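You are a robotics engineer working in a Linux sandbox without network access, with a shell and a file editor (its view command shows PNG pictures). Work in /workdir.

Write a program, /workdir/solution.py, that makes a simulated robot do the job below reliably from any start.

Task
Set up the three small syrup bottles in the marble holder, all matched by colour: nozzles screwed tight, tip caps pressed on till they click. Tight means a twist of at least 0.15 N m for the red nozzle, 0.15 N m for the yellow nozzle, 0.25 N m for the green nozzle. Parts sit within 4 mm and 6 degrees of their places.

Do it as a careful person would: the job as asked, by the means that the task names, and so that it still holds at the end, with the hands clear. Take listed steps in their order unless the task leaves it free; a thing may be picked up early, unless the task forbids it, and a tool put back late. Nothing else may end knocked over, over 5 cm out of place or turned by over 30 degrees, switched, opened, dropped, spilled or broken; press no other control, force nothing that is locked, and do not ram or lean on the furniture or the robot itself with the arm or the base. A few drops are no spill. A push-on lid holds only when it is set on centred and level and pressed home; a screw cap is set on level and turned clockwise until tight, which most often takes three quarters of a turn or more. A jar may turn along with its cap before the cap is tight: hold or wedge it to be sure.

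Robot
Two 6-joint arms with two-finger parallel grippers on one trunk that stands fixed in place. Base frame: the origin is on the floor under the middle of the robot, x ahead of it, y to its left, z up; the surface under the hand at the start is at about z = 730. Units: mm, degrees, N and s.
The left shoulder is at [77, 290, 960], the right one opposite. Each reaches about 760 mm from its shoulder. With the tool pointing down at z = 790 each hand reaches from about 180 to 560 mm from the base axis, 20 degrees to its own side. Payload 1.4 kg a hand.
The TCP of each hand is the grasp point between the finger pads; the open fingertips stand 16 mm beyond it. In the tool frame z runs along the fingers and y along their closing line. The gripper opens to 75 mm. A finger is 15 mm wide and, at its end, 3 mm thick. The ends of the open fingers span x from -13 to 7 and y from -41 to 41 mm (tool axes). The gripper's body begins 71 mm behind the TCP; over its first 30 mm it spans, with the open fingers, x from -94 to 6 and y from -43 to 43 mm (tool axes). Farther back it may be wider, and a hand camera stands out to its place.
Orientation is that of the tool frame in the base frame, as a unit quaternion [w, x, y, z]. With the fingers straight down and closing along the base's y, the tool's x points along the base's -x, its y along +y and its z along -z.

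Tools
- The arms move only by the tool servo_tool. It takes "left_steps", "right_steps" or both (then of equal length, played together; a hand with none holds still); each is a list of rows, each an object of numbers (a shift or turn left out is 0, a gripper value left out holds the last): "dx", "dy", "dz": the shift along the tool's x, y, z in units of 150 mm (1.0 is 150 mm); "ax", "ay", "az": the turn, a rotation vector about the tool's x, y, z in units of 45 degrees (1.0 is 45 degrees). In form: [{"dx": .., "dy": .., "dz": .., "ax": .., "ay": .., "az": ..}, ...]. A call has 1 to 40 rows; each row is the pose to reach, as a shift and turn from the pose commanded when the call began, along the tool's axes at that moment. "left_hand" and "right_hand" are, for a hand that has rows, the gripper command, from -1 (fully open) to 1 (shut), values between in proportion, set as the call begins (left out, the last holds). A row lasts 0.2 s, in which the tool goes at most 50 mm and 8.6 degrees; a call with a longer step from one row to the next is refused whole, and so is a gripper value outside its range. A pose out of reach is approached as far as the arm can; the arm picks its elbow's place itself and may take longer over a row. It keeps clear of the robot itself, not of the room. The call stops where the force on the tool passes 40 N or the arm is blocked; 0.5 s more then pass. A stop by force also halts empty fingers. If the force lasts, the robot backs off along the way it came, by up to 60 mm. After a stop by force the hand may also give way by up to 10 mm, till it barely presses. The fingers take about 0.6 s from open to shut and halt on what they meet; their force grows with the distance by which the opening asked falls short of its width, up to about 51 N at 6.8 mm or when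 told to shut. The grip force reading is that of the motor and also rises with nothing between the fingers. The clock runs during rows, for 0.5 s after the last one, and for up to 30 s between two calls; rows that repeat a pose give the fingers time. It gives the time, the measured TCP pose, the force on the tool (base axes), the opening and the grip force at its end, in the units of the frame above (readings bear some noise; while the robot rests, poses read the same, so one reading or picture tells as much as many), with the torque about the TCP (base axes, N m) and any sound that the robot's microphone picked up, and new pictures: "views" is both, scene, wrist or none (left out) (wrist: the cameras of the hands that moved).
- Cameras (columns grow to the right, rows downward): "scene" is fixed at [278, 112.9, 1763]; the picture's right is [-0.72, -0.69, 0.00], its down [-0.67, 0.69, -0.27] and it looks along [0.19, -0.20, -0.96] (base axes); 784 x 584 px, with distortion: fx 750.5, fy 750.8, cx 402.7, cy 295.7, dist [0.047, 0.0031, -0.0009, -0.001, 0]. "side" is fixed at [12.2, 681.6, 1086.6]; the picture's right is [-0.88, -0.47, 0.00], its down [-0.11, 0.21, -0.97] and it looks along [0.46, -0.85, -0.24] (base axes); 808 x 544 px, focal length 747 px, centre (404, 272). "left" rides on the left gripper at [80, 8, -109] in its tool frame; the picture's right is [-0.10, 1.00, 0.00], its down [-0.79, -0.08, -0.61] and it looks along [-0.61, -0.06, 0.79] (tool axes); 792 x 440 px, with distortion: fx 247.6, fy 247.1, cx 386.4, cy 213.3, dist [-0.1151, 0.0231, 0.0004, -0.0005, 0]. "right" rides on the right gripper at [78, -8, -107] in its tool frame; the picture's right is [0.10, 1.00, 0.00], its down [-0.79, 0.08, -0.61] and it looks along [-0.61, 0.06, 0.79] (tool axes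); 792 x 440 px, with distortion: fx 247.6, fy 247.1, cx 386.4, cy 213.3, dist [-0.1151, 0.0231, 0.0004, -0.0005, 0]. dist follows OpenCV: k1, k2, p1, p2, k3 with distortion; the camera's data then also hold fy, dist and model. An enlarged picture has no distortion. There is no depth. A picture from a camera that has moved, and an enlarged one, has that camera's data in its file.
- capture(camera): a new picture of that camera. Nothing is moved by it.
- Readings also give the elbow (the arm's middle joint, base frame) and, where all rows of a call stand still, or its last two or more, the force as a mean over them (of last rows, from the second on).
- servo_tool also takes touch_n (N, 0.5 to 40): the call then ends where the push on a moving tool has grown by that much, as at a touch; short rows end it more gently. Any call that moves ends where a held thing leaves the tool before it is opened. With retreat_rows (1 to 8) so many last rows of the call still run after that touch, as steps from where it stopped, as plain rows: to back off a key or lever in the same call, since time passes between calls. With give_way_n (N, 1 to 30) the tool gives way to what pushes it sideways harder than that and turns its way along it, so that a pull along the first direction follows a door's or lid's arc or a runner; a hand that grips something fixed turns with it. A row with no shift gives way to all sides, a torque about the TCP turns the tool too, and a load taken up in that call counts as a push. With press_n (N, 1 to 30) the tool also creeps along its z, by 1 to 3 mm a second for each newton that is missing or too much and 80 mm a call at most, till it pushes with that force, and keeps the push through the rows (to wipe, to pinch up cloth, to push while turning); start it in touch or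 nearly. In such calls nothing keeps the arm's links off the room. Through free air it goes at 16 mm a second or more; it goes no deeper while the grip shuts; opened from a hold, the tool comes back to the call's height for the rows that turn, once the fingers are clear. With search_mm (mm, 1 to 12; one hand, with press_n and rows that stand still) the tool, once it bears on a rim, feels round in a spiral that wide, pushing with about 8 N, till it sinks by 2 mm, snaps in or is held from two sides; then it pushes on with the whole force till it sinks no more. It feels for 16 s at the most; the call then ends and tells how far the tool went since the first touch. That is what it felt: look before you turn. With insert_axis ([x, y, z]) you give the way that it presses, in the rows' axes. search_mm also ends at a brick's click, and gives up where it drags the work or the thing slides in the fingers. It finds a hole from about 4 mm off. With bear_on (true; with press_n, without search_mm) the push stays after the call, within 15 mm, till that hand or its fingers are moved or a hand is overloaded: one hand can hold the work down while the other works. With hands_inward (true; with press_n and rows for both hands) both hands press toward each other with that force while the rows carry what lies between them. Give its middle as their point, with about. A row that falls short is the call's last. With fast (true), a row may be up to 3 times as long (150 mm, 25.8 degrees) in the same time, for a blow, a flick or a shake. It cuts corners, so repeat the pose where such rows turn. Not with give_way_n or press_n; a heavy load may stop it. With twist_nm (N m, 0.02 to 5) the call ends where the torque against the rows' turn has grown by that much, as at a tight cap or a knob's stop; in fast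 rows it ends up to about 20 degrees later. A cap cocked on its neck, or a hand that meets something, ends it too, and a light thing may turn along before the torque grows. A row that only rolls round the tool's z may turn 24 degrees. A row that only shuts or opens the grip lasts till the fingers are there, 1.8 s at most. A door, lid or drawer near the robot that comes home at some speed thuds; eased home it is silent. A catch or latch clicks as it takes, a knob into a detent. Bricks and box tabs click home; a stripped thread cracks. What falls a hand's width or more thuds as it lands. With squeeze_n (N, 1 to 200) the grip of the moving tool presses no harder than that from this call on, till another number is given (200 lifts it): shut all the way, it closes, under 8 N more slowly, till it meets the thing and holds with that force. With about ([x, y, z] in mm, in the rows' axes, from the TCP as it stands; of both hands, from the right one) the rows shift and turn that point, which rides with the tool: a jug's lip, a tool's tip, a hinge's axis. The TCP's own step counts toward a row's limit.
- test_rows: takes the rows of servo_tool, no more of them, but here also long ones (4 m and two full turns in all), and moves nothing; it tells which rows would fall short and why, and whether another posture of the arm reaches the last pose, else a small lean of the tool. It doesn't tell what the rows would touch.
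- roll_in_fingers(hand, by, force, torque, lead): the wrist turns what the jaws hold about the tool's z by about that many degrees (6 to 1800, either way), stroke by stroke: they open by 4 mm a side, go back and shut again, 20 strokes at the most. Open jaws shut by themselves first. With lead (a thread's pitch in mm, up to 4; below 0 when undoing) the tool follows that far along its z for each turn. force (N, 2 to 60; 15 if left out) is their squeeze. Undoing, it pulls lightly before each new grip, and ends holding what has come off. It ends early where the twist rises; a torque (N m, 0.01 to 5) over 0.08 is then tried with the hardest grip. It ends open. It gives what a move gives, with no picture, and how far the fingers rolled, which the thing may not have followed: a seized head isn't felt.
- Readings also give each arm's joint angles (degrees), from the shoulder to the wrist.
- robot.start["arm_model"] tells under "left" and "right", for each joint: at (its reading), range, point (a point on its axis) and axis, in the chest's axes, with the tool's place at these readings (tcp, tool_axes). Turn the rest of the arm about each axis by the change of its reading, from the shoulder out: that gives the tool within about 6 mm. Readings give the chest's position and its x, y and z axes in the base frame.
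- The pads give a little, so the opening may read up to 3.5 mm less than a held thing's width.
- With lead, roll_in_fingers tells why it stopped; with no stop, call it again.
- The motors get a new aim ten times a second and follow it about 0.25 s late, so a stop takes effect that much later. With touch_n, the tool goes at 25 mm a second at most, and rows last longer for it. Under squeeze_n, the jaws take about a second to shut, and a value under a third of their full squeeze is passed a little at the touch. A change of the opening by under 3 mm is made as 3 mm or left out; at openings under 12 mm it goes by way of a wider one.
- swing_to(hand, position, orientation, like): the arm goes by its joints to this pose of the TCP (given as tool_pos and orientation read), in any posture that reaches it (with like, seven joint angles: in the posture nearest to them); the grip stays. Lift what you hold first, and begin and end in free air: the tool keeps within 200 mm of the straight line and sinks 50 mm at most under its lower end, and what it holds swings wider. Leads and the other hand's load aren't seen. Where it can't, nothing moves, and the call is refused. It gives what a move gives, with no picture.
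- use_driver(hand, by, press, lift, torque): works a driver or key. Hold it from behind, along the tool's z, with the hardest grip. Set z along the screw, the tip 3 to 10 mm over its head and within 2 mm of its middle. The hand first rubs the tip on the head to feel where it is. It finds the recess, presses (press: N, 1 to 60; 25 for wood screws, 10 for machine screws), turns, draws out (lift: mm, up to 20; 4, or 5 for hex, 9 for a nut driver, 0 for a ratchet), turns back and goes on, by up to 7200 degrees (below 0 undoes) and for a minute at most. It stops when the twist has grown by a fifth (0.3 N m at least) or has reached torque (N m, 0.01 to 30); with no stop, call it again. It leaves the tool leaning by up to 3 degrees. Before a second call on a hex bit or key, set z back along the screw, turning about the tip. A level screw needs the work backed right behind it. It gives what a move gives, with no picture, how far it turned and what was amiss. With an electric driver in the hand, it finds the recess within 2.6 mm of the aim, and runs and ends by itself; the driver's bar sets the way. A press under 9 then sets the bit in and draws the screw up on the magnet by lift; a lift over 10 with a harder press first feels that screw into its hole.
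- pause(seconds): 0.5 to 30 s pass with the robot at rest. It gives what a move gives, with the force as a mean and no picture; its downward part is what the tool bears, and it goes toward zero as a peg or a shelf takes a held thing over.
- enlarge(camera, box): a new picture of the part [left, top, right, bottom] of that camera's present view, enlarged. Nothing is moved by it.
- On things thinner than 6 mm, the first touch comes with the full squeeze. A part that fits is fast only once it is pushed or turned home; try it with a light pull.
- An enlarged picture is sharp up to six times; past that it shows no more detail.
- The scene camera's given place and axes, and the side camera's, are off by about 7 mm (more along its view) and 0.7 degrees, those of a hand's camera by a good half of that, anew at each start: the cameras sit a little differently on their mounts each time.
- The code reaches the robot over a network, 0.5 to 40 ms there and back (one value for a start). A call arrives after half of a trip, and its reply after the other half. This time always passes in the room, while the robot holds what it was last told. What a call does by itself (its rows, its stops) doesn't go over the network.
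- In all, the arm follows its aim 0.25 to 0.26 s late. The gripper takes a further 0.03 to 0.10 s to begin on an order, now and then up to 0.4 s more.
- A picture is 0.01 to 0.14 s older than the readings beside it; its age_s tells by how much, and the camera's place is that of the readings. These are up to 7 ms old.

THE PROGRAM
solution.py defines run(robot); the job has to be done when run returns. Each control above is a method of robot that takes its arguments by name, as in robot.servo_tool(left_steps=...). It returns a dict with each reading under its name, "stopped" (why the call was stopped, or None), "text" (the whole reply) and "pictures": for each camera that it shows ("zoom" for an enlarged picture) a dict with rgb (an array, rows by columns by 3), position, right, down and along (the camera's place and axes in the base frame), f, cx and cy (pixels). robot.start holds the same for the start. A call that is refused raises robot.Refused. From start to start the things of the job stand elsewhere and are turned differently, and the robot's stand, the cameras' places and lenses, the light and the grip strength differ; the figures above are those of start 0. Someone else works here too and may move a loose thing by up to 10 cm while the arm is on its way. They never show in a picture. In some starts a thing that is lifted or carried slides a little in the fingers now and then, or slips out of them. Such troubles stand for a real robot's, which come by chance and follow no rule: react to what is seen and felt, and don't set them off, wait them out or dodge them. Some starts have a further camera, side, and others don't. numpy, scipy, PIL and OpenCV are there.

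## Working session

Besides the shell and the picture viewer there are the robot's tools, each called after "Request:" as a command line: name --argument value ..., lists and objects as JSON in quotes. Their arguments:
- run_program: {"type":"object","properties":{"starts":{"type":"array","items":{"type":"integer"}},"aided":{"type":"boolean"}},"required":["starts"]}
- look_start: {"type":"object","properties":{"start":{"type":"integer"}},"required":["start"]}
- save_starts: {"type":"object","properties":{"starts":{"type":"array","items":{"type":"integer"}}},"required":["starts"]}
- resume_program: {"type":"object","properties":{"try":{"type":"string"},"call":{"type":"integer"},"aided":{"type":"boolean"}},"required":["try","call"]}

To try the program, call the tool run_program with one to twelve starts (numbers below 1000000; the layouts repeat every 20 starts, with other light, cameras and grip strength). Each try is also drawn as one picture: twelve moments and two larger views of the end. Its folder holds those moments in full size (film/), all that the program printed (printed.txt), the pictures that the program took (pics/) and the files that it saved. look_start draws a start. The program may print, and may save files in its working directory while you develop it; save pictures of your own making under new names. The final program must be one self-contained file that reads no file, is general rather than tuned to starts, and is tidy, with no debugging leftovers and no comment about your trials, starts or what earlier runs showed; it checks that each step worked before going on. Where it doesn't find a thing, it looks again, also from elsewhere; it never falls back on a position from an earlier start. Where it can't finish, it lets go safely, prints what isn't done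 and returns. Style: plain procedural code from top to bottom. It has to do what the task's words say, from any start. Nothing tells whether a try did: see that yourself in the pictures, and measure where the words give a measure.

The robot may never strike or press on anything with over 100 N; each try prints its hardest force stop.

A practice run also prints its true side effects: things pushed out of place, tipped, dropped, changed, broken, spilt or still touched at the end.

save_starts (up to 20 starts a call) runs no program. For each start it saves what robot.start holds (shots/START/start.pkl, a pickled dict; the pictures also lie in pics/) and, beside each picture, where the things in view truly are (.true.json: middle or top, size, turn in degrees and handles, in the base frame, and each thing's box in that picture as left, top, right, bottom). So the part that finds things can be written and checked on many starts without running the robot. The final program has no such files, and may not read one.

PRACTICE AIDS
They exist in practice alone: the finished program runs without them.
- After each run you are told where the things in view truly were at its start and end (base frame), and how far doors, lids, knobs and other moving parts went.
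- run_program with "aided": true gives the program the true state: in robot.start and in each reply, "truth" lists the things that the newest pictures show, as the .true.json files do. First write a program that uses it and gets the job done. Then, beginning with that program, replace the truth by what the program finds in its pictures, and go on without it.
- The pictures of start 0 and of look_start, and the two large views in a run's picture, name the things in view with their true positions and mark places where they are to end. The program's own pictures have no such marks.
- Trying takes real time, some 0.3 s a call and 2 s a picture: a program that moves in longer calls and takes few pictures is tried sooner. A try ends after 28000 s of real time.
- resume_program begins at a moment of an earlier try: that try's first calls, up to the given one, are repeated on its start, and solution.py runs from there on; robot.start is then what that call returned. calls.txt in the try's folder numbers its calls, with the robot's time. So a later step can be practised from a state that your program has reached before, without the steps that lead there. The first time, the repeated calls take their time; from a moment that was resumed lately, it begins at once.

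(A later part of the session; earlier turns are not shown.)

```bash
cd /workdir; cat src/g_job.py src/h_run.py src/z_dev.py; cat dev/build.sh dev/x.py
```

```text
# ---------------------------------------------------------------- the nozzle

TIGHTENING_TORQUE = 0.46


def stand_for_work(thing, loose_parts):
    """Sees to it that a bottle, or a nozzle with it, stands where both hands can work on it."""
    spot = best_work_spot(thing, loose_parts)
    if spot is None:
        raise Trouble(f"there is no room to work on the {thing.colour} bottle")
    if length((spot - thing.at[:3, 3])[:2]) > 5:
        move_over(thing, spot)


def screw_path(nozzle, angle, push, step=8 * DEG, wobble=0.0):
    """Tool poses that turn a held nozzle clockwise and push it down by some mm."""
    point = place_of(nozzle)[:3, 3]
    T = placing(tool(nozzle.hand), nozzle.at, point)
    return [shift(*wobble * np.sin(np.pi * a / angle) * (turn(UP * 4 * np.pi * a / angle) @ EX)
                  - UP * (push + PITCH * a / (2 * np.pi))) @ swung(T, point, -a) for a in between(0, angle, step)]


def turn_left_to(hand, heading):
    """How far a hand can still turn clockwise before it has this heading."""
    T = tool(hand)
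    return -swing_angle(hand, T, swung(T, T[:3, 3], heading - heading_of(T)))


def set_nozzle_on(nozzle, bottle, cap):
    """Takes a nozzle to its bottle, and turns it on the rim till it drops onto the thread."""
    stand_for_work(bottle, [nozzle, cap])
    spot = bottle.at[:3, 3].copy()
    arcs = {hand: screwing_arc(hand, spot, [nozzle, bottle]) for hand in HANDS}
    hands = [hand for hand in HANDS if len(arcs[hand]) >= min(10, max(map(len, arcs.values())))]
    hand = fetch(nozzle, spot + UP * NOZZLE_SEAT, hands, [0])
    above = bottle.at[:3, 3] + UP * (NECK_TOP + 14)
    if length((above - spot)[:2]) > 15 or not arcs[hand]:
        raise Trouble(f"the {name_of(bottle)} has been moved")
    T = placing(tool(hand), nozzle.at, above)
    travel(hand, swung(T, above, arcs[hand][0] - heading_of(T)))
    check_held(nozzle)
    look_around(hand)
    if length(bottle.at[:2, 3] - above[:2]) > 15:
        raise Trouble(f"the {name_of(bottle)} has been moved")
    for _ in range(4):
        look_closely(hand, [nozzle, bottle])
        line_up(nozzle, 0, bottle.at[:3, 3] + UP * (NECK_TOP + 2))
        note('lined', hand, nozzle)
        start = tool(hand)
        bear(hand, [shift(0, 0, -8) @ start])
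        for angle, step, wobble in ((25 * DEG, 8 * DEG, 0), (60 * DEG, 4 * DEG, 2.8)):
            bear(hand, screw_path(nozzle, angle, 5, step, wobble))
            note('turned', hand, nozzle)
            check_held(nozzle)
            if height_of(nozzle) < NECK_TOP - 4.5:
                bottle.bearer, bottle.at, bottle.sd = nozzle, shift(0, 0, -NOZZLE_SEAT - 3), FIXED_SD
                nozzle.origin = place_of(nozzle)
                relax(hand)
                follow(hand, screw_path(nozzle, max(turn_left_to(hand, arcs[hand][-1]), 10 * DEG), 15))
                note('ran', hand, nozzle)
                let_go(nozzle, 56)
                return withdraw(hand)
        relax(hand)
        move(hand, shift(0, 0, 10) @ tool(hand))
        move(hand, shift(0, 0, 12) @ start)
        check_held(nozzle)
    raise Trouble(f"the {name_of(nozzle)} doesn't go onto its bottle")


def steady(nozzle, cap):
    """One hand takes hold of a nozzle's bottle from the side; gives the plan of that hold."""
    for _ in range(3):
        spot = np.r_[nozzle.at[:2, 3], TABLE]
        hold = best_hold(spot, stack_of(nozzle))
        if hold is None:
            stand_for_work(nozzle, [cap])
            continue
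        make_way_for(hold.hand)
        set_gap(hold.hand, OPENING["bottle"])
        travel(hold.hand, hold.pose @ shift(0, 0, -40))
        look_around(hold.hand)
        if length(nozzle.at[:2, 3] - spot[:2]) < 15:
            look_closely(hold.hand, [nozzle])
            settle(hold.hand, shift(*nozzle.at[:2, 3] - spot[:2], 0) @ hold.pose, 1.2)
            if abs(set_gap(hold.hand, 0) - WIDTH["bottle"]) > 5:
                break
            follow(hold.hand, [shift(0, 0, -2.5) @ tool(hold.hand)])
            return hold
    raise Trouble(f"the {nozzle.colour} bottle can't be held")


def grip_again(hand, nozzle, heading):
    """Takes a new hold of a nozzle on its bottle, the open fingers being round it or just above."""
    start, goal = (pinch("nozzle", nozzle.at, h, 0) for h in (heading_of(tool(hand)), heading))
    follow(hand, [swung(start, nozzle.at[:3, 3], a) for a in between(0, swing_angle(hand, start, goal), 8 * DEG)])
    look_closely(hand, [nozzle])
    settle(hand, pinch("nozzle", nozzle.at, heading, 0), 2, 2)
    shut_on(hand, nozzle, 200)


def twist_on(hand):
    """The clockwise twist between the hands, as both of them feel it."""
    return (world.now[hand + "_ft_torque"][2] - world.now[other_hand(hand) + "_ft_torque"][2]) / 2


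def tightening_stroke(nozzle, heading):
    """Turns briskly till the nozzle resists, then step by step; tells whether it has become tight."""
    hand, at_rest = nozzle.hand, twist_on(nozzle.hand)
    stopped = follow(hand, screw_path(nozzle, turn_left_to(hand, heading), 2, 5 * DEG), twist_nm=0.15)
    note('stroke', hand, nozzle)
    left = turn_left_to(hand, heading)
    for T in screw_path(nozzle, left + 3 * DEG, 1, 2.5 * DEG) if stopped and left > 0 else ():
        send(hand, [links(hand, joints_for(hand, T))[0]] * 2)
        note('step %.2f' % (twist_on(hand) - at_rest), hand, nozzle)
        if twist_on(hand) - at_rest > TIGHTENING_TORQUE:
            return True
    return False


def tighten(nozzle, bottle, cap):
    """One hand holds the bottle while the other turns its nozzle till it is tight."""
    hold = steady(nozzle, cap)
    hand, tight = other_hand(hold.hand), False
    set_gap(hand, 54)
    travel(hand, shift(0, 0, 25) @ pinch("nozzle", nozzle.at, hold.arc[0], 0))
    look_closely(hand, [nozzle])
    for _ in range(22):
        grip_again(hand, nozzle, hold.arc[0])
        tight = tightening_stroke(nozzle, hold.arc[-1])
        let_go(nozzle, 54)
        if tight or gap_of(hold.hand) < WIDTH["bottle"] - 5:
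            break
    if not tight or height_of(nozzle) > NOZZLE_SEAT + 7:
        raise Trouble(f"the {name_of(nozzle)} doesn't get tight")
    world.tight.add(nozzle.colour)
    nozzle.at[2, 3], bottle.at = TABLE + NOZZLE_SEAT, shift(0, 0, -NOZZLE_SEAT)
    withdraw(hand)
    park(hand)
    relax(hold.hand)
    set_gap(hold.hand, OPENING["bottle"])
    withdraw(hold.hand)


# ---------------------------------------------------------------- the cap

CAP_TILTS = TILTS[TILTS > -12 * DEG]


def gauge_cap(cap):
    """Measures how a cap sits in the fingers, from which it may have been squeezed some way."""
    look = zoom_on(cap.hand, apply(place_of(cap), box(*[(-16, 16)] * 3)))
    twins = [new_thing("cap", cap.colour, shift(0.8 * off, 0, 0.6 * off) @ cap.at, cap.hand, HELD_SD)
             for off in (0, -3, 3, -6, 6)]
    for twin in twins:
        adjust([look], [twin], (3, 3, 3, 2, 1.5, 1.2))
    best = max(twins, key=lambda twin: twin.fit)
    if best.fit > 0.3:
        cap.at, cap.fit = best.at, best.fit


def sight_nozzle(cap, nozzle):
    """Holds a cap behind and beside its nozzle, where the shut fingers hide neither, and measures both."""
    hand = cap.hand
    for _ in range(3):
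        seat = nozzle.at[:3, 3] + UP * CAP_SEAT
        T = place_for(cap, seat)
        across, back = T[:3, 1], np.cross(T[:3, 1], UP)
        options = [shift(*35 * back + side * across + 22 * UP) @ T for side in (-40, 40)]
        T = min(options, key=lambda option: pose_cost(hand, option, WIDTH["cap"]))
        if length((T - tool(hand))[:3, 3]) < 70 and is_level_move(tool(hand), T):
            move(hand, T)
        else:
            travel(hand, T)
        check_held(cap)
        look_around(hand)
        if length(nozzle.at[:2, 3] - seat[:2]) < 12:
            gauge_cap(cap)
            return look_closely(hand, [nozzle])
    raise Trouble(f"the {nozzle.colour} bottle keeps changing its place")


def snap_home(cap, tip):
    """Pushes a cap ever harder onto a tip, keeping the soft wrist upright; tells whether it has snapped on."""
    hand, world.heard = cap.hand, ""
    T = placing(tool(hand), cap.at @ shift(0, 0, -10), tip)
    for _ in range(26):
        error, snapped = step_between(tool(hand), T), "snap" in world.heard or "click" in world.heard
        on_the_tip = lag_of(hand) > 12 and error[2] < 5.5
        if on_the_tip or length(error[:2]) > 6 or world.now[hand + "_wrist_force"][2] > 24:
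            break
        error[2] = -6
        stopped = send(hand, [nudged(world.aim[hand], 0.7 * error)])
        note('press lag %.0f' % lag_of(hand), hand, cap)
        if snapped or stopped or "out of reach" in world.now["text"]:
            break
    return "snap" in world.heard or "click" in world.heard


def press_cap_on(nozzle, bottle, cap):
    """Sets a tip cap on its nozzle, and presses till it is heard to click."""
    hand = fetch(cap, nozzle.at[:3, 3] + UP * CAP_SEAT, tilts=CAP_TILTS)
    note('fetched', hand, cap)
    for ahead in (0, 0, 2, -2):
        sight_nozzle(cap, nozzle)
        note('sighted fit %.2f' % cap.fit, hand, cap)
        tip = nozzle.at[:3, 3] + UP * NOZZLE_TIP + ahead * np.cross(UP, tool(hand)[:3, 1])
        line_up(cap, -10, tip + 2.5 * UP)
        note('cap lined', hand, cap)
        if snap_home(cap, tip):
            let_go(cap, 30)
            cap.bearer, cap.at, cap.sd = nozzle, shift(0, 0, CAP_SEAT), FIXED_SD
            return withdraw(hand)
        relax(hand)
        move(hand, shift(0, 0, tip[2] + 24 - place_of(cap)[2, 3]) @ tool(hand))
        check_held(cap)
    raise Trouble(f"the {name_of(cap)} doesn't click on")


# ---------------------------------------------------------------- the holder

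def well_of(colour):
    return apply(world.things["holder", None].at, EX * WELLS[colour])


def is_seated(nozzle):
    offset = place_of(nozzle)[:3, 3] - well_of(nozzle.colour) - UP * (WELL_FLOOR + NOZZLE_SEAT)
    return length(offset[:2]) < 8 and offset[2] < 10


def seat_bottle(nozzle, bottle, cap):
    """Carries a finished bottle by its nozzle into the well that bears its colour."""
    holder, seat = world.things["holder", None], UP * (WELL_FLOOR + NOZZLE_SEAT)
    hand = fetch(nozzle, well_of(nozzle.colour) + seat)
    for _ in range(4):
        well = well_of(nozzle.colour)
        bring(nozzle, well + seat, HOLDER_HEIGHT - WELL_FLOOR + 14)
        look_around(hand)
        if length(well_of(nozzle.colour) - well) < 15:
            break
    for _ in range(4):
        look_closely(hand, [nozzle, bottle, holder])
        line_up(nozzle, -NOZZLE_SEAT, well_of(nozzle.colour) + UP * (HOLDER_HEIGHT + 2), 1.2)
        note('over well', hand, bottle)
        bear(hand, line(tool(hand), shift(0, 0, -16) @ tool(hand), 5))
        note('in well', hand, bottle)
        check_held(nozzle)
        if height_of(bottle) < HOLDER_RIM - 4:
            bear(hand, line(tool(hand), shift(0, 0, WELL_FLOOR - 7 - height_of(bottle)) @ tool(hand), 6))
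            note('on floor', hand, bottle)
            let_go(nozzle, 56)
            nozzle.at[2, 3] = TABLE + seat[2]
            withdraw(hand)
            look_closely(hand, [nozzle])
            if is_seated(nozzle):
                return
            break
        relax(hand)
        move(hand, shift(0, 0, HOLDER_HEIGHT + 14 - height_of(bottle)) @ tool(hand))
    raise Trouble(f"the {name_of(bottle)} doesn't go into its well")


# ---------------------------------------------------------------- the whole job

MOST_SETBACKS = 6


def begin(robot):
    world.robot, world.now, world.heard, world.things = robot, dict(robot.start), "", {}
    world.setbacks, world.bad_grips, world.last_grip, world.tight = 0, [], np.eye(4), set()
    world.aim = {hand: read_pose(hand) for hand in HANDS}
    world.calibration = {hand: np.zeros(len(CALIBRATION_SD)) for hand in HANDS}
    world.mount = {hand: inverse(read_pose(hand)) @ given_pose(robot.start["pictures"][hand]) for hand in HANDS}
    world.wood = {}
    world.lens = {hand: make_look(hand, robot.start["pictures"][hand]) for hand in HANDS}
    world.wood = {}


def survey():
    """Both hands look over the table; gives the pictures, and one of each hand's open fingers.

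    After a setback they look from other angles, and from high enough to clear a finished bottle.
    """
    sights, finger_looks, random = [], [], np.random.default_rng(world.setbacks)
    for hand in HANDS:
        follow(hand, joint_line(hand, PARK))
    for hand in HANDS:
        set_gap(hand, 0)
        for k, q in enumerate(SURVEY):
            if world.setbacks:
                q = q + DEG * (random.uniform(-1, 1, 6) * (6, 0, 0, 3, 6, 12) + (0, -1, -7, 8, 0, 0))
            follow(hand, joint_line(hand, q))
            sights.append(take_look(hand))
            if k == 2:
                set_gap(hand, 75)
                finger_looks.append(zoom_on(hand, apply(tool(hand), box((7, -25), (-50, 50), (16, -25)))))
                set_gap(hand, 0)
        follow(hand, joint_line(hand, PARK))
    return sights, finger_looks


def orient(sights, parts):
    """Turns these newly found parts, if need be, so that their labels or holes lie as the pictures show."""
    for part in parts:
        if part.kind == "holder" and label_evidence(sights, part) < 0:
            part.at = part.at @ spin(UP * np.pi)
        if part.kind == "cap" and is_lying(part.at) and hole_evidence(sights, part) < 0:
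            part.at = part.at @ spin(EY * np.pi)


def find_everything():
    sights = []
    for _ in range(3):
        more, finger_looks = survey()
        sights = sights[-len(more):] + more
        make_sense_of(sights, finger_looks)
        if len(world.things) == len(PARTS):
            break
        world.setbacks += 1
    orient(sights, world.things.values())
    chart_table(sights)


def look_again():
    """Looks over the table once more, and finds what has been moved or is missing."""
    sights = survey()[0]
    known = [thing for thing in resting_things() if thing.bearer is None]
    adjust(sights, known, (4, 2, 1.5), sights)
    for thing in known:
        if thing.fit < 0.6 and not seek(sights, thing) and thing.fit < 0.3 and len(stack_of(thing)) == 1:
            del world.things[thing.kind, thing.colour]
    for kind, colour in PARTS:
        if (kind, colour) not in world.things:
            thing = detect_holder(sights) if kind == "holder" else detect(sights, kind, colour)
            thing = thing or kind == "nozzle" and detect(sights, kind, colour, NECK_TOP - 3)
            if thing:
                world.things[kind, colour] = thing
                orient(sights, [thing])


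def set_free(thing):
    """Puts a held part back where it was taken; of one that has slipped out, guesses the place."""
    hand = thing.hand
    if is_held(thing) and length((place_of(thing) - thing.origin)[:3, 3]) > 5:
        for spot in [thing.origin[:3, 3]] + [spot for _, spot in sorted(free_spots([]), key=lambda s: s[0])[:40:8]]:
            with suppress(Trouble):
                if thing.hand and is_held(thing):
                    put_down(thing, spot)
    if thing.hand:
        let_go(thing)
        thing.at = pose(thing.origin[:3, :3], np.r_[thing.at[:2, 3], thing.origin[2, 3]])
        withdraw(hand)


def back_out():
    """Lets go of everything where that is safe, and takes both hands out of the way."""
    holding = {thing.hand: thing for thing in world.things.values() if thing.hand}
    for hand in sorted(HANDS, key=lambda hand: hand in holding):
        relax(hand)
        with suppress(Trouble):
            if hand in holding:
                set_free(holding[hand])
            elif tool(hand)[2, 3] < TABLE + 180:
                set_gap(hand, min(gap_of(hand) + 25, 75))
                withdraw(hand)
    for hand in sorted(HANDS, key=lambda hand: -tool(hand)[2, 3]):
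        try:
            park(hand)
        except Trouble:
            follow(hand, line(tool(hand), shift(0, 0, max(TABLE + 220 - tool(hand)[2, 3], 0)) @ tool(hand)))
            follow(hand, joint_line(hand, PARK))


def parts_of(colour):
    missing = [key for key in PARTS if key not in world.things and key[1] in (None, colour)]
    if missing:
        raise Trouble("not found: " + ", ".join(" ".join(filter(None, key[::-1])) for key in missing))
    return [world.things[kind, colour] for kind in ("nozzle", "bottle", "cap")]


def steps_left(colour):
    """What remains to be done for one colour: each step with the words for it."""
    nozzle, bottle, cap = (world.things.get((kind, colour)) for kind in ("nozzle", "bottle", "cap"))
    steps = [(bottle and bottle.bearer, set_nozzle_on, "nozzle is not on its bottle"),
             (colour in world.tight, tighten, "nozzle is not tight"),
             (cap and cap.bearer, press_cap_on, "tip cap is not clicked on"),
             (nozzle and ("holder", None) in world.things and is_seated(nozzle), seat_bottle,
              "bottle is not in its well")]
    return [(step, f"the {colour} {words}") for done, step, words in steps if not done]


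def run(robot):
    begin(robot)
    find_everything()
    setbacks = dict.fromkeys(COLOURS, 0)
    depth = {colour: well_of(colour)[0] if ("holder", None) in world.things else 0 for colour in COLOURS}
    for _ in range(60):
        open_colours = [colour for colour in COLOURS if steps_left(colour) and setbacks[colour] < MOST_SETBACKS]
        if not open_colours:
            break
        colour = min(open_colours, key=lambda colour: (setbacks[colour] // 2, -depth[colour]))
        try:
            steps_left(colour)[0][0](*parts_of(colour))
        except (Trouble, robot.Refused) as trouble:
            print(f"Setback: {trouble}")
            setbacks[colour] += 1
            world.setbacks += 1
            world.bad_grips.append(world.last_grip)
            back_out()
            look_again()
    for hand in HANDS:
        with suppress(Trouble):
            park(hand)
    undone = [words for colour in COLOURS for _, words in steps_left(colour)]
    print("Not done: " + "; ".join(undone) if undone else "Done: all three bottles are set up in the holder.")


def note(*a):
    pass
#!/bin/sh
cat /workdir/src/[a-z]_*.py > /workdir/dev/core.py
import os; os.environ['OPENBLAS_NUM_THREADS']='1'
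import sys, signal, pickle, time
sys.path.insert(0,'/workdir/dev')
import numpy as np
np.set_printoptions(precision=2,suppress=True,linewidth=170)
def guard(sec):
    sys.stdout=open('log.txt','w',buffering=1)
    def boom(*a): raise TimeoutError('wall-clock guard')
    signal.signal(signal.SIGALRM,boom); signal.alarm(sec)
def instrument(core):
    w=core.world; plain=core.order; w.calls=0; w.verbose=False
    def order(control,**k):
        r=plain(control,**k); w.calls+=1
        if w.verbose or r.get('stopped'): print('   [%d]'%w.calls,control,{a:b for a,b in k.items() if 'steps' not in a},'stopped:',r.get('stopped'))
        return r
    core.order=order
def checkpoint(w,name):
    pickle.dump({k:v for k,v in vars(w).items() if k not in('robot','now')},open(name+'.pkl','wb')); print('checkpoint',name,'call',w.calls,flush=True)
def restore(w,robot,path):
    vars(w).update(pickle.load(open(path,'rb'))); w.robot=robot; w.now=dict(robot.start)
def tru(w,word):
    return ' '.join('%s %s yaw %s tilt %s|'%(t['name'][:12],t['centre'],t['yaw'],t['tilt']) for t in w.now.get('truth',[]) if any(x in t['name'] for x in word))
NAMES={'small tea syrup bottle':('bottle','yellow'),'small hibiscus syrup bottle':('bottle','red'),'small mint syrup bottle':('bottle','green'),'syrup holder':('holder',None)}
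for c in ('red','yellow','green'): NAMES[c+' nozzle']=('nozzle',c); NAMES[c+' tip cap']=('cap',c)
def truth(w,*keys):
    t={NAMES.get(x['name']):x for x in w.now.get('truth',[])}
    return ' '.join('%s%s %s y%d t%d'%((k[1] or '-')[0],k[0][0].upper(),[int(v) for v in t[k]['centre']],t[k]['yaw'],t[k]['tilt']) for k in keys if k in t)
def trace(core,names):
    w=core.world; w.depth=0
    def short(a):
        if hasattr(a,'kind'): return core.name_of(a)
        if isinstance(a,list) and a and hasattr(a[0],'kind'): return [core.name_of(t) for t in a]
        if isinstance(a,np.ndarray): return (a[:3,3] if a.shape==(4,4) else a).round(1) if a.size<17 else '..'
        if isinstance(a,list): return '[%d]'%len(a)
        return round(a,2) if isinstance(a,float) else a
    def wrap(n,f):
        def g(*a,**k):
            t0=time.process_time(); c0=w.calls; w.depth+=1; r='RAISED'
            try: r=f(*a,**k); return r
            finally:
                w.depth-=1; extra=''
                if n=='look_closely': extra=' '.join('%s fit %.2f/%d %s'%(core.name_of(t),t.fit,t.shown,core.place_of(t)[:3,3].round(1)) for t in a[1])+' | '+truth(w,*[(t.kind,t.colour) for t in a[1]]); r='ok' if r!='RAISED' else r
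                if n=='best_grip' and r: r='%s cost %.0f head %.0f tilt %.0f'%(r.hand,r.cost,core.heading_of(r.pose)/core.DEG,r.tilt/core.DEG) if r!='RAISED' else r
                if n in('best_hold','steady') and r and r!='RAISED': r='%s cost %.0f head %.0f arc %d z %.0f'%(r.hand,r.cost,core.heading_of(r.pose)/core.DEG,len(r.arc),r.pose[2,3]-730)
                if n=='line_up': extra='err %s'%(a[2]-(core.place_of(a[0])@core.shift(0,0,a[1]))[:3,3]).round(1)
                print('%s[%d-%d t%.0f cpu%.1f] %s'%(' '*w.depth,c0,w.calls,w.now['t'],time.process_time()-t0,n),*[short(x) for x in a[:3]],'->',short(r),extra,flush=True)
        return g
    for n in names: setattr(core,n,wrap(n,getattr(core,n)))
def wire(core):
    w=core.world; instrument(core)
    trace(core,['best_grip','take','travel','look_closely','seek','move_over','line_up','best_work_spot','hole_evidence','steady','set_nozzle_on','tighten','press_cap_on','seat_bottle'])
    def note(tag,h,t):
        F=np.array(w.now[h+'_wrist_force']); M=np.array(w.now[h+'_ft_torque']); T=core.place_of(t)
        keys={'cap':('nozzle','cap')}.get(t.kind,('bottle','nozzle'))
        print('  *[%d]'%w.calls,tag,'q7 %.0f'%(core.joints(h)[5]/core.DEG),core.name_of(t),T[:3,3].round(1),'tilt %.1f'%np.degrees(np.arccos(min(T[2,2],1))),'F',F,'Mz %.2f'%M[2],'gap',core.gap_of(h),truth(w,*[(k,t.colour) for k in keys]),flush=True)
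    core.note=note
    plain=core.order
    def order(control,**k):
        r=plain(control,**k)
        for l in r.get('text','').split('\n'):
            if any(x in l for x in('heard','sound','click','leant','out of reach','thud','crack')): print('   ![%d]'%w.calls,l[:170])
        return r
    core.order=order
```

```bash
cd /workdir; cat src/a_kin.py src/c_move.py src/d_plan.py
```

```text
"""Set up the syrup set: nozzles screwed on, tip caps clicked on, bottles in their wells.

The hands lie several degrees from where they are read, so both arms are first calibrated
from their own pictures of the parts. Each bottle is then stood on a free spot, gets its
nozzle and its tip cap there, and goes into the well that bears its colour.
Units are mm and radians; a pose is a 4x4 matrix in the base frame.
"""
from contextlib import contextmanager, suppress
from functools import cache
from itertools import product, takewhile
from types import SimpleNamespace as Record

import cv2
import numpy as np

DEG = np.pi / 180
TABLE = 730.0
EX, EY, UP = np.eye(3)
HANDS = ("left", "right")
SIDE = {"left": -1, "right": 1}
COLOURS = ("red", "yellow", "green")
PARTS = [("holder", None)] + list(product(("nozzle", "bottle", "cap"), COLOURS))

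world = Record()


class Trouble(Exception):
    """A step that did not work out; the text says what is wrong."""


# ---------------------------------------------------------------- poses

def turn(vector):
    return cv2.Rodrigues(np.asarray(vector, float))[0]


def turn_vector(R):
    v = np.array([R[2, 1] - R[1, 2], R[0, 2] - R[2, 0], R[1, 0] - R[0, 1]]) / 2
    sine, cosine = np.linalg.norm(v), (np.trace(R) - 1) / 2
    if cosine < -0.99:
        return cv2.Rodrigues(np.ascontiguousarray(R))[0].ravel()
    return v * np.arctan2(sine, cosine) / max(sine, 1e-12)


def pose(R=np.eye(3), p=(0, 0, 0)):
    T = np.eye(4)
    T[:3, :3], T[:3, 3] = R, p
    return T


def spin(vector):
    return pose(turn(vector))


def shift(x, y, z):
    return pose(p=(x, y, z))


def inverse(T):
    return pose(T[:3, :3].T, -T[:3, :3].T @ T[:3, 3])


def apply(T, points):
    return np.asarray(points) @ T[:3, :3].T + T[:3, 3]


def nudged(T, step):
    """T shifted by step[:3] and turned about its own origin by step[3:]."""
    return pose(turn(step[3:]) @ T[:3, :3], T[:3, 3] + step[:3])


def step_between(A, B):
    return np.r_[B[:3, 3] - A[:3, 3], turn_vector(B[:3, :3] @ A[:3, :3].T)]


def turn_onto(a, b):
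    """The least turn that takes the direction a to b."""
    axis = np.cross(a, b)
    return turn(axis * np.arctan2(length(axis), a @ b) / max(length(axis), 1e-12))


def length(v):
    return float(np.linalg.norm(v))


# ---------------------------------------------------------------- arms

UPPER_ARM, FOREARM, FOREARM_RISE, WRIST, WRIST_MOTOR = 264.0, 245.0, 60.0, 74.0, 70.0
WRIST_TO_TCP = np.array([44.0, 0.0, 166.3])
CAMERA_BALL, GRIPPER_BALL = np.array([89.0, 0.0, -118.0]), np.array([-50.0, 0.0, -90.0])
TRUNK_EDGE = np.array([154.0, 0.0, 842.0])
LIMITS = DEG * np.array([[-100, 100], [-60, 118], [24, 165], [-88, 88], [15, 165], [-118, 118]])
SAG = 0.006 * DEG
# An arm's calibration: joint offsets, shift and lean of its foot, shift and turn of its camera.
CALIBRATION_SD = np.r_[DEG * np.array([0.6, 0.6, 0.6, 3.5, 2.5, 3.5]), 12, 8, 5,
                       DEG * np.array([0.3, 1.0, 0.2]), 5, 3, 6, DEG * np.full(3, 0.4)]


def other_hand(hand):
    return HANDS[hand == "left"]


def foot(hand):
    return np.array([60.0, -300.0 * SIDE[hand], 960.1])


def links(hand, q):
    """The TCP's pose at joint angles q, and the ends of the forearm and of the wrist's motor."""
    s, fore = SIDE[hand], q[1] + q[2]
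    out = np.array([np.cos(q[0]), s * np.sin(q[0]), 0])
    angles = np.array([q[1], fore - np.pi / 2, fore, fore + q[3], fore + q[3] - np.pi / 2])[:, None]
    sizes = np.array([UPPER_ARM, FOREARM_RISE, FOREARM, WRIST, WRIST_MOTOR])[:, None]
    chain = foot(hand) + 20 * out + np.cumsum(sizes * (out * np.sin(angles) + UP * np.cos(angles)), 0)
    R = (turn(UP * s * q[0]) @ turn(EY * (fore + q[3]))
         @ turn(EX * s * (q[4] - np.pi / 2)) @ turn(UP * s * q[5]))
    return pose(R, chain[3] + R @ WRIST_TO_TCP), chain[1:]


def solve_arm(hand, T):
    """Joint angles that give the pose T; the elbow is left straight where it is too far."""
    s = SIDE[hand]
    w = T[:3, 3] - T[:3, :3] @ WRIST_TO_TCP - foot(hand)
    heading = np.arctan2(w[1], w[0])
    M = turn(-UP * heading) @ T[:3, :3]
    pitch = np.arctan2(M[0, 2], M[2, 2]) % (2 * np.pi)
    u, v = np.hypot(w[0], w[1]) - 20 - WRIST * np.sin(pitch), w[2] - WRIST * np.cos(pitch)
    lower = np.hypot(FOREARM, FOREARM_RISE)
    cosine = (u * u + v * v - UPPER_ARM ** 2 - lower ** 2) / (2 * UPPER_ARM * lower)
    bend = np.arccos(min(max(cosine, -1), 1))
    shoulder = np.arctan2(u, v) - np.arctan2(lower * np.sin(bend), UPPER_ARM + lower * np.cos(bend))
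    elbow = bend + np.arctan2(FOREARM_RISE, FOREARM)
    return np.array([s * heading, shoulder, elbow, pitch - shoulder - elbow,
                     np.pi / 2 - s * np.arcsin(min(max(M[1, 2], -1), 1)),
                     s * np.arctan2(M[1, 0], M[1, 1])])


def joint_errors(hand, q, calibration):
    """What the joints truly stand beyond their readings: offsets, and the hand's sag."""
    pitch, roll, yaw = q[1] + q[2] + q[3], q[4] - np.pi / 2, 56.0
    sag = [0, 0, 0, np.sin(pitch) * (WRIST + yaw * np.cos(roll)), np.cos(pitch) * yaw * np.sin(roll), 0]
    return calibration[:6] + SAG * np.array(sag)


def foot_error(hand, calibration):
    return nudged(shift(*foot(hand)), calibration[6:12]) @ shift(*-foot(hand))


def true_tool(hand, q, calibration=None):
    c = world.calibration[hand] if calibration is None else calibration
    return foot_error(hand, c) @ links(hand, q + joint_errors(hand, q, c))[0]


def true_mount(hand, calibration=None):
    c = world.calibration[hand] if calibration is None else calibration
    return nudged(world.mount[hand], c[12:])


def joints_for(hand, T):
    """The joint readings at which the tool truly stands at T."""
    c = world.calibration[hand]
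    q = solve_arm(hand, inverse(foot_error(hand, c)) @ T)
    return q - joint_errors(hand, q - c[:6], c)


def leeway(hand, q):
    """How far an arm is from its joints' limits, in degrees; 2 mm from the hand to the trunk count as one."""
    both = np.array([q, q + world.calibration[hand][:6]])
    (x, _, z), body = apply(links(hand, q)[0], [CAMERA_BALL, GRIPPER_BALL])
    return min((both - LIMITS[:, 0]).min() / DEG, (LIMITS[:, 1] - both).min() / DEG,
               max(x - 178, z - 876) / 2, (x - 132) / 2, (length(np.maximum(body - TRUNK_EDGE, 0)[::2]) - 94) / 2)


# ---------------------------------------------------------------- talking to the robot

ROW_KEYS = ("dx", "dy", "dz", "ax", "ay", "az")


def order(control, **arguments):
    reply = getattr(world.robot, control)(**arguments)
    world.now.update(reply)
    world.heard += str(reply.get("heard", ""))
    return reply


def read_pose(hand):
    w, *v = world.now[hand + "_orientation"]
    R = turn(2 * np.arctan2(length(v), w) * np.array(v) / max(length(v), 1e-9))
    return pose(R, world.now[hand + "_tool_pos"])


def joints(hand):
    return solve_arm(hand, read_pose(hand))


def tool(hand):
    """Where a hand's TCP truly is."""
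    return true_tool(hand, joints(hand))


def gap_of(hand):
    return world.now[hand + "_finger_gap"]


def line(A, B, stride=35.0, swing=7 * DEG, about=(0, 0, 0)):
    """Poses from A to B between which the tool's point about goes straight."""
    pivot = shift(*about)
    step = step_between(A @ pivot, B @ pivot)
    reach = length(step[:3]) + length(step[3:]) * length(about)
    n = int(np.ceil(max(reach / stride, length(step[3:]) / swing, 1)))
    return [nudged(A @ pivot, step * k / n) @ inverse(pivot) for k in range(1, n + 1)]


def joint_line(hand, q):
    start = joints(hand)
    n = int(np.ceil(max(abs(q - start).max() / (4 * DEG), abs(q - start).sum() / (8 * DEG), 1)))
    return [true_tool(hand, start + (q - start) * k / n) for k in range(1, n + 1)]


def send(hand, aims, **options):
    """Commands these poses, as the motors read them, and tells why the hand was stopped, if it was."""
    rows = []
    for aim in aims:
        rows += line(rows[-1] if rows else world.aim[hand], aim, 48, 8.4 * DEG)
    while rows:
        back = inverse(world.aim[hand])
        steps = [step_between(np.eye(4), back @ row) for row in rows[:40]]
        steps = list(takewhile(lambda step: length(step[3:]) < 160 * DEG, steps))
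        listed = [dict(zip(ROW_KEYS, map(float, np.r_[step[:3] / 150, step[3:] / (45 * DEG)]))) for step in steps]
        stopped = order("servo_tool", **{hand + "_steps": listed}, **options)["stopped"]
        world.aim[hand], rows = read_pose(hand) if stopped else rows[len(steps) - 1], rows[len(steps):]
        if stopped:
            return stopped
    return None


def bear(hand, poses, **options):
    """Takes a hand through true poses, keeping up whatever push it already exerts."""
    lead = step_between(read_pose(hand), world.aim[hand])
    return send(hand, [nudged(links(hand, joints_for(hand, T))[0], lead) for T in poses], **options)


def follow(hand, poses, **options):
    """Takes a hand that presses on nothing through true poses."""
    world.aim[hand] = read_pose(hand)
    return bear(hand, poses, **options)


def lag_of(hand):
    """How far a hand has stayed above its command since it last moved freely."""
    return (read_pose(hand) - world.aim[hand])[2, 3]


def relax(hand):
    """Takes back the push of a hand, which would otherwise dart ahead when it lets go."""
    send(hand, [read_pose(hand)])


def move(hand, T, stride=20):
    if follow(hand, line(tool(hand), T, stride)):
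        raise Trouble(f"the {hand} hand was stopped: {world.now['stopped']}")


def settle(hand, T, tolerance=1.0, tries=4):
    """Moves to T, corrects what the soft joints leave over, and gives the distance that remains."""
    for attempt in range(tries + 1):
        error = step_between(tool(hand), T)
        if attempt == tries or length(error[:3]) < tolerance and length(error[3:]) < 0.8 * DEG:
            return length(error[:3])
        move(hand, T)


def set_gap(hand, gap, squeeze=200):
    order("servo_tool", squeeze_n=squeeze, **{hand + "_steps": [{}], hand + "_hand": 1 - 2 * gap / 75})
    return gap_of(hand)


def take_look(hand):
    return make_look(hand, order("capture", camera=hand)["pictures"][hand])


def zoom_on(hand, points):
    """An enlarged look of a hand's camera that takes in these points, or None if it can't."""
    lens = world.lens[hand]
    seen = apply(inverse(tool(hand) @ true_mount(hand)), points)
    seen = seen[(seen[:, 2] > 20) & (np.hypot(*flat(seen).T) < 1.8)]
    if len(seen) == 0:
        return None
    pixels, size = to_pixels(lens, flat(seen)), np.array(lens.rgb.shape[1::-1])
    half = size / 2 * np.clip(((np.ptp(pixels, axis=0) + 16) / size).max(), 1 / 6, 0.8)
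    middle = np.clip((pixels.min(0) + pixels.max(0)) / 2, half, size - half)
    corners = [int(v) for v in np.r_[middle - half + 0.5, middle + half]]
    return make_look(hand, order("enlarge", camera=hand, box=corners)["pictures"]["zoom"])


# ---------------------------------------------------------------- planning

TRAVEL_HEIGHT = 126.0
PARK = DEG * np.array([-30, 5, 102, 70, 90, -30])
SURVEY = DEG * np.array([[-5, 15, 103, 47, 73, -42], [51, 11, 119, 37, 122, -96], [52, 18, 91, 61, 94, 44],
                         [50, 28, 80, 73, 111, 70], [1, 13, 120, 58, 59, 70]])


@cache
def hand_balls(hand, gap):
    """Balls (x, y, z, radius) that make up a gripper with its camera; on the fingers they are points."""
    balls = []
    for z in (15, 9, 2, -6, -15, -25, -36, -50):
        far = np.interp(z, (-50, -38, -12, 15), (-94, -60, -27, -5))
        thickness = np.interp(z, (-48, -12, 15), (25, 7, 3))
        balls += [(x, s * (gap / 2 + out), z, 0) for x in np.linspace(7, far, int((7 - far) / 14) + 2)
                  for s in (-1, 1) for out in (0, thickness)]
    balls += [(x, s * max(gap / 2 + 10, 30), -70, 16) for x in (-80, -56, -32, -8) for s in (-1, 0, 1)]
    balls += [(-44, 0, z, 33) for z in (-105, -135, -165)] + [(x, 0, -122, 8) for x in (0, 20, 40, 60)]
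    return np.array(balls + [(-80, 0, -98, 16), (*CAMERA_BALL - 8 * SIDE[hand] * EY, 18)], float)


def arm_balls(hand, q, gap, load=()):
    """Balls in the base frame that make up an arm, and the parts (kind, pose in the hand) in it."""
    c = world.calibration[hand]
    T, (elbow, pitch, wrist, motor) = links(hand, q + joint_errors(hand, q, c))
    own = hand_balls(hand, round(gap))
    arm = np.vstack([np.linspace(elbow, pitch, 7), (wrist + pitch) / 2, np.linspace(wrist, motor, 3)])
    points = [apply(T, own[:, :3]), arm] + [apply(T @ at, np.vstack(SOLIDS[kind])[::2]) for kind, at in load]
    points = apply(foot_error(hand, c), np.vstack(points))
    return points, np.r_[own[:, 3], np.full(len(arm), 41), np.zeros(len(points) - len(own) - len(arm))]


def load_of(hand):
    back = inverse(tool(hand))
    return [(thing.kind, back @ place_of(thing)) for thing in world.things.values() if root_of(thing).hand == hand]


def resting_things(but=()):
    return [thing for thing in world.things.values()
            if root_of(thing).hand is None and all(thing is not spared for spared in but)]


def clearances(points, radii, things):
    """The least distance from balls to each of these things."""
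    return np.array([(distance_to(thing, points) - radii).min() for thing in things] + [99])


def cells(points):
    return tuple(np.clip(np.rint((points[..., k] - axis[0]) / CELL).astype(int), 0, len(axis) - 1)
                 for k, axis in enumerate((CHART_X, CHART_Y)))


def intrusion(points, radii):
    """How deep balls reach into what is charted, or into the robot's trunk."""
    heights = np.where(radii > 30, world.wide_chart[cells(points)], world.chart[cells(points)])
    x, _, z = points.T
    trunk = np.maximum(np.minimum(160 - x, 855 - z), np.minimum(115 - x, 1040 - z)) + radii
    return max(((TABLE + heights - points[:, 2] + radii) * (heights > 0)).max() / 2, trunk.max(), 0)


def arm_distance(one, other):
    """The least distance between two sets of balls."""
    squares = (one[0] ** 2).sum(1)[:, None] + (other[0] ** 2).sum(1) - 2 * one[0] @ other[0].T
    return (np.sqrt(np.maximum(squares, 0)) - one[1][:, None] - other[1]).min()


def crowding(rooms):
    """A cost for small clearances; infinite for a collision."""
    return np.inf if min(rooms) < 1.5 else 0.15 * (np.maximum(14 - np.array(rooms), 0) ** 2).sum()


def reach_cost(hand, T):
    """A cost for a pose's nearness to the limits of the joints; infinite beyond them."""
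    room = leeway(hand, joints_for(hand, T))
    return np.inf if room < 2 else 0.15 * max(12 - room, 0) ** 2


def pose_cost(hand, T, gap, but=()):
    """How bad it would be to have a hand at T, amid all things but these."""
    cost = reach_cost(hand, T)
    if cost == np.inf:
        return cost
    points, radii = arm_balls(hand, joints_for(hand, T), gap)
    above_table = (points[:, 2] - radii)[radii > 0].min() - TABLE
    return cost + crowding([*clearances(points, radii, resting_things(but)), above_table]) + intrusion(points, radii)


def between(start, end, most):
    """Values from start to end, in steps no longer than most."""
    n = int(np.ceil(max(np.max(abs(end - start) / most), 1)))
    return [start + (end - start) * k / n for k in range(1, n + 1)]


def best_way(hand, ways, room):
    """Of ways (cost, joint angles along it), a cheap one that keeps about this much room."""
    gap, load, things, mate = gap_of(hand), load_of(hand), resting_things(), other_hand(hand)
    mate_balls = arm_balls(mate, joints(mate), gap_of(mate), load_of(mate))

    def lacks(q):
        points, radii = arm_balls(hand, q, gap, load)
        return np.maximum([*(room - clearances(points, radii, things)), intrusion(points, radii),
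                           room + 12 - arm_distance((points, radii), mate_balls),
                           10 * (1 - leeway(hand, q))], 0)

    best_cost, best = np.inf, None
    for trial, (cost, path) in enumerate(ways):
        if trial == 0:
            allowed = np.maximum(lacks(joints(hand)), lacks(path[-1]))
        if cost < best_cost:
            along = np.array([lacks(q) for q in path])
            excess = np.maximum(along - allowed - 1.5, 0).max(0).sum()
            cost += 12 * excess + along.sum() / 20
            if cost < best_cost and excess < 0.6 * room:
                best_cost, best = cost, path
        if best_cost < 20 + trial:
            break
    if best is None:
        raise Trouble(f"no free way for the {hand} hand")
    return [true_tool(hand, q) for q in best]


def high_ways(hand, goal):
    """Ways to the pose goal that go up, across at a height that clears a bottle, and down."""
    gap, load, random = gap_of(hand), load_of(hand), np.random.default_rng(world.setbacks)

    def too_low(q):
        points, radii = arm_balls(hand, q, gap, load)
        return max(TABLE + TRAVEL_HEIGHT - (points[:, 2] - radii).min(), 0)

    def raised(q, extra):
        T = true_tool(hand, q)
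        higher = [joints_for(hand, shift(0, 0, rise) @ T) for rise in np.arange(12, too_low(q) + extra + 12, 12)]
        return [q] + [step for step in higher if leeway(hand, step) > 1]

    for trial in range(60):
        up, down = (raised(q, (0, 30, 65)[trial % 3]) for q in (joints(hand), joints_for(hand, goal)))
        via = (up[-1] + down[-1]) / 2
        if trial >= 3:
            T = nudged(true_tool(hand, via), random.normal(0, 1, 6) * (70, 70, 40, 0.1, 0.2, 0.4))
            via = np.clip(joints_for(hand, T), LIMITS[:, 0] + 10 * DEG, LIMITS[:, 1] - 10 * DEG)
        across = between(up[-1], via, 3.5 * DEG) + between(via, down[-1], 3.5 * DEG)
        yield max(map(too_low, across)) + (len(up + across + down)) / 4, up[1:] + across + down[-2::-1]


def swing_angle(hand, start, goal):
    """How far a hand has to turn about the upright from one pose to another, the way its wrist allows."""
    R = goal[:3, :3] @ start[:3, :3].T
    angle, roll = np.arctan2(R[1, 0], R[0, 0]), SIDE[hand] * (joints_for(hand, start) - joints_for(hand, goal))[5]
    return angle + 2 * np.pi * np.round((roll - angle) / (2 * np.pi))


def is_level_move(start, goal):
    return start[2, :3] @ goal[2, :3] > np.cos(15 * DEG)


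def relief(room):
    """For each cell of the chart, the height that keeps this much room above all that rests there."""
    heights = world.chart.astype(float)
    for thing in resting_things():
        for solid in SOLIDS[thing.kind]:
            corners = apply(place_of(thing), solid)
            near = within(corners[:, :2], CHART_SPOTS[..., :2], room)
            heights = np.maximum(heights, near * (corners[:, 2].max() + room - TABLE))
    return TABLE + heights


def level_ways(hand, goal):
    """Ways to the pose goal on which the load stays level and as low as it can, the low ones first."""
    start, ground, random = tool(hand), relief(11), np.random.default_rng(world.setbacks)
    points, radii = arm_balls(hand, joints(hand), gap_of(hand), load_of(hand))
    points = (points - start[:3, 3] - radii[:, None] * UP)[radii < 40]
    first, last = np.r_[start[:3, 3], 0], np.r_[goal[:3, 3], swing_angle(hand, start, goal)]
    tracks = []
    for spread in np.linspace(0, 1, 150):
        corners = np.linspace(first, last, 4)
        corners[1:3] += random.normal(0, spread, (2, 4)) * (80, 80, 0, 0.7)
        track = np.array([step for a, b in zip(corners, corners[1:]) for step in between(a, b, (14, 14, 999, 5 * DEG))])
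        swept = np.array([points @ turn(UP * step[3]).T + step[:3] * (1, 1, 0) for step in track])
        needed = np.pad((ground[cells(swept)] - swept[..., 2]).max(1), 1, "edge")
        track[:, 2] = np.max([needed[:-2], needed[1:-1], needed[2:]], 0, initial=min(first[2], last[2]))
        tracks.append((track[:, 2].max() / 3 + track[:, 2].mean() / 2 + len(track) / 4, track))
    tracks.sort(key=lambda option: option[0])
    for cost, track in tracks:
        corners = [first, np.r_[first[:2], track[0, 2], 0], *track, last]
        steps = [step for a, b in zip(corners, corners[1:]) for step in between(a, b, (15, 15, 15, 6 * DEG))]
        poses = [pose(turn(UP * step[3]) @ start[:3, :3], step[:3]) for step in steps]
        yield cost - tracks[0][0], [joints_for(hand, T) for T in poses + [goal]]


def travel(hand, goal):
    """Takes a hand to a pose, clear of all that is known; a load that stays level is carried low."""
    if load_of(hand) and is_level_move(tool(hand), goal):
        way = best_way(hand, level_ways(hand, goal), 14)
    else:
        way = best_way(hand, high_ways(hand, goal), 20)
    if follow(hand, way):
        raise Trouble(f"the {hand} hand was stopped on its way: {world.now['stopped']}")


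def park(hand):
    travel(hand, true_tool(hand, PARK))
```

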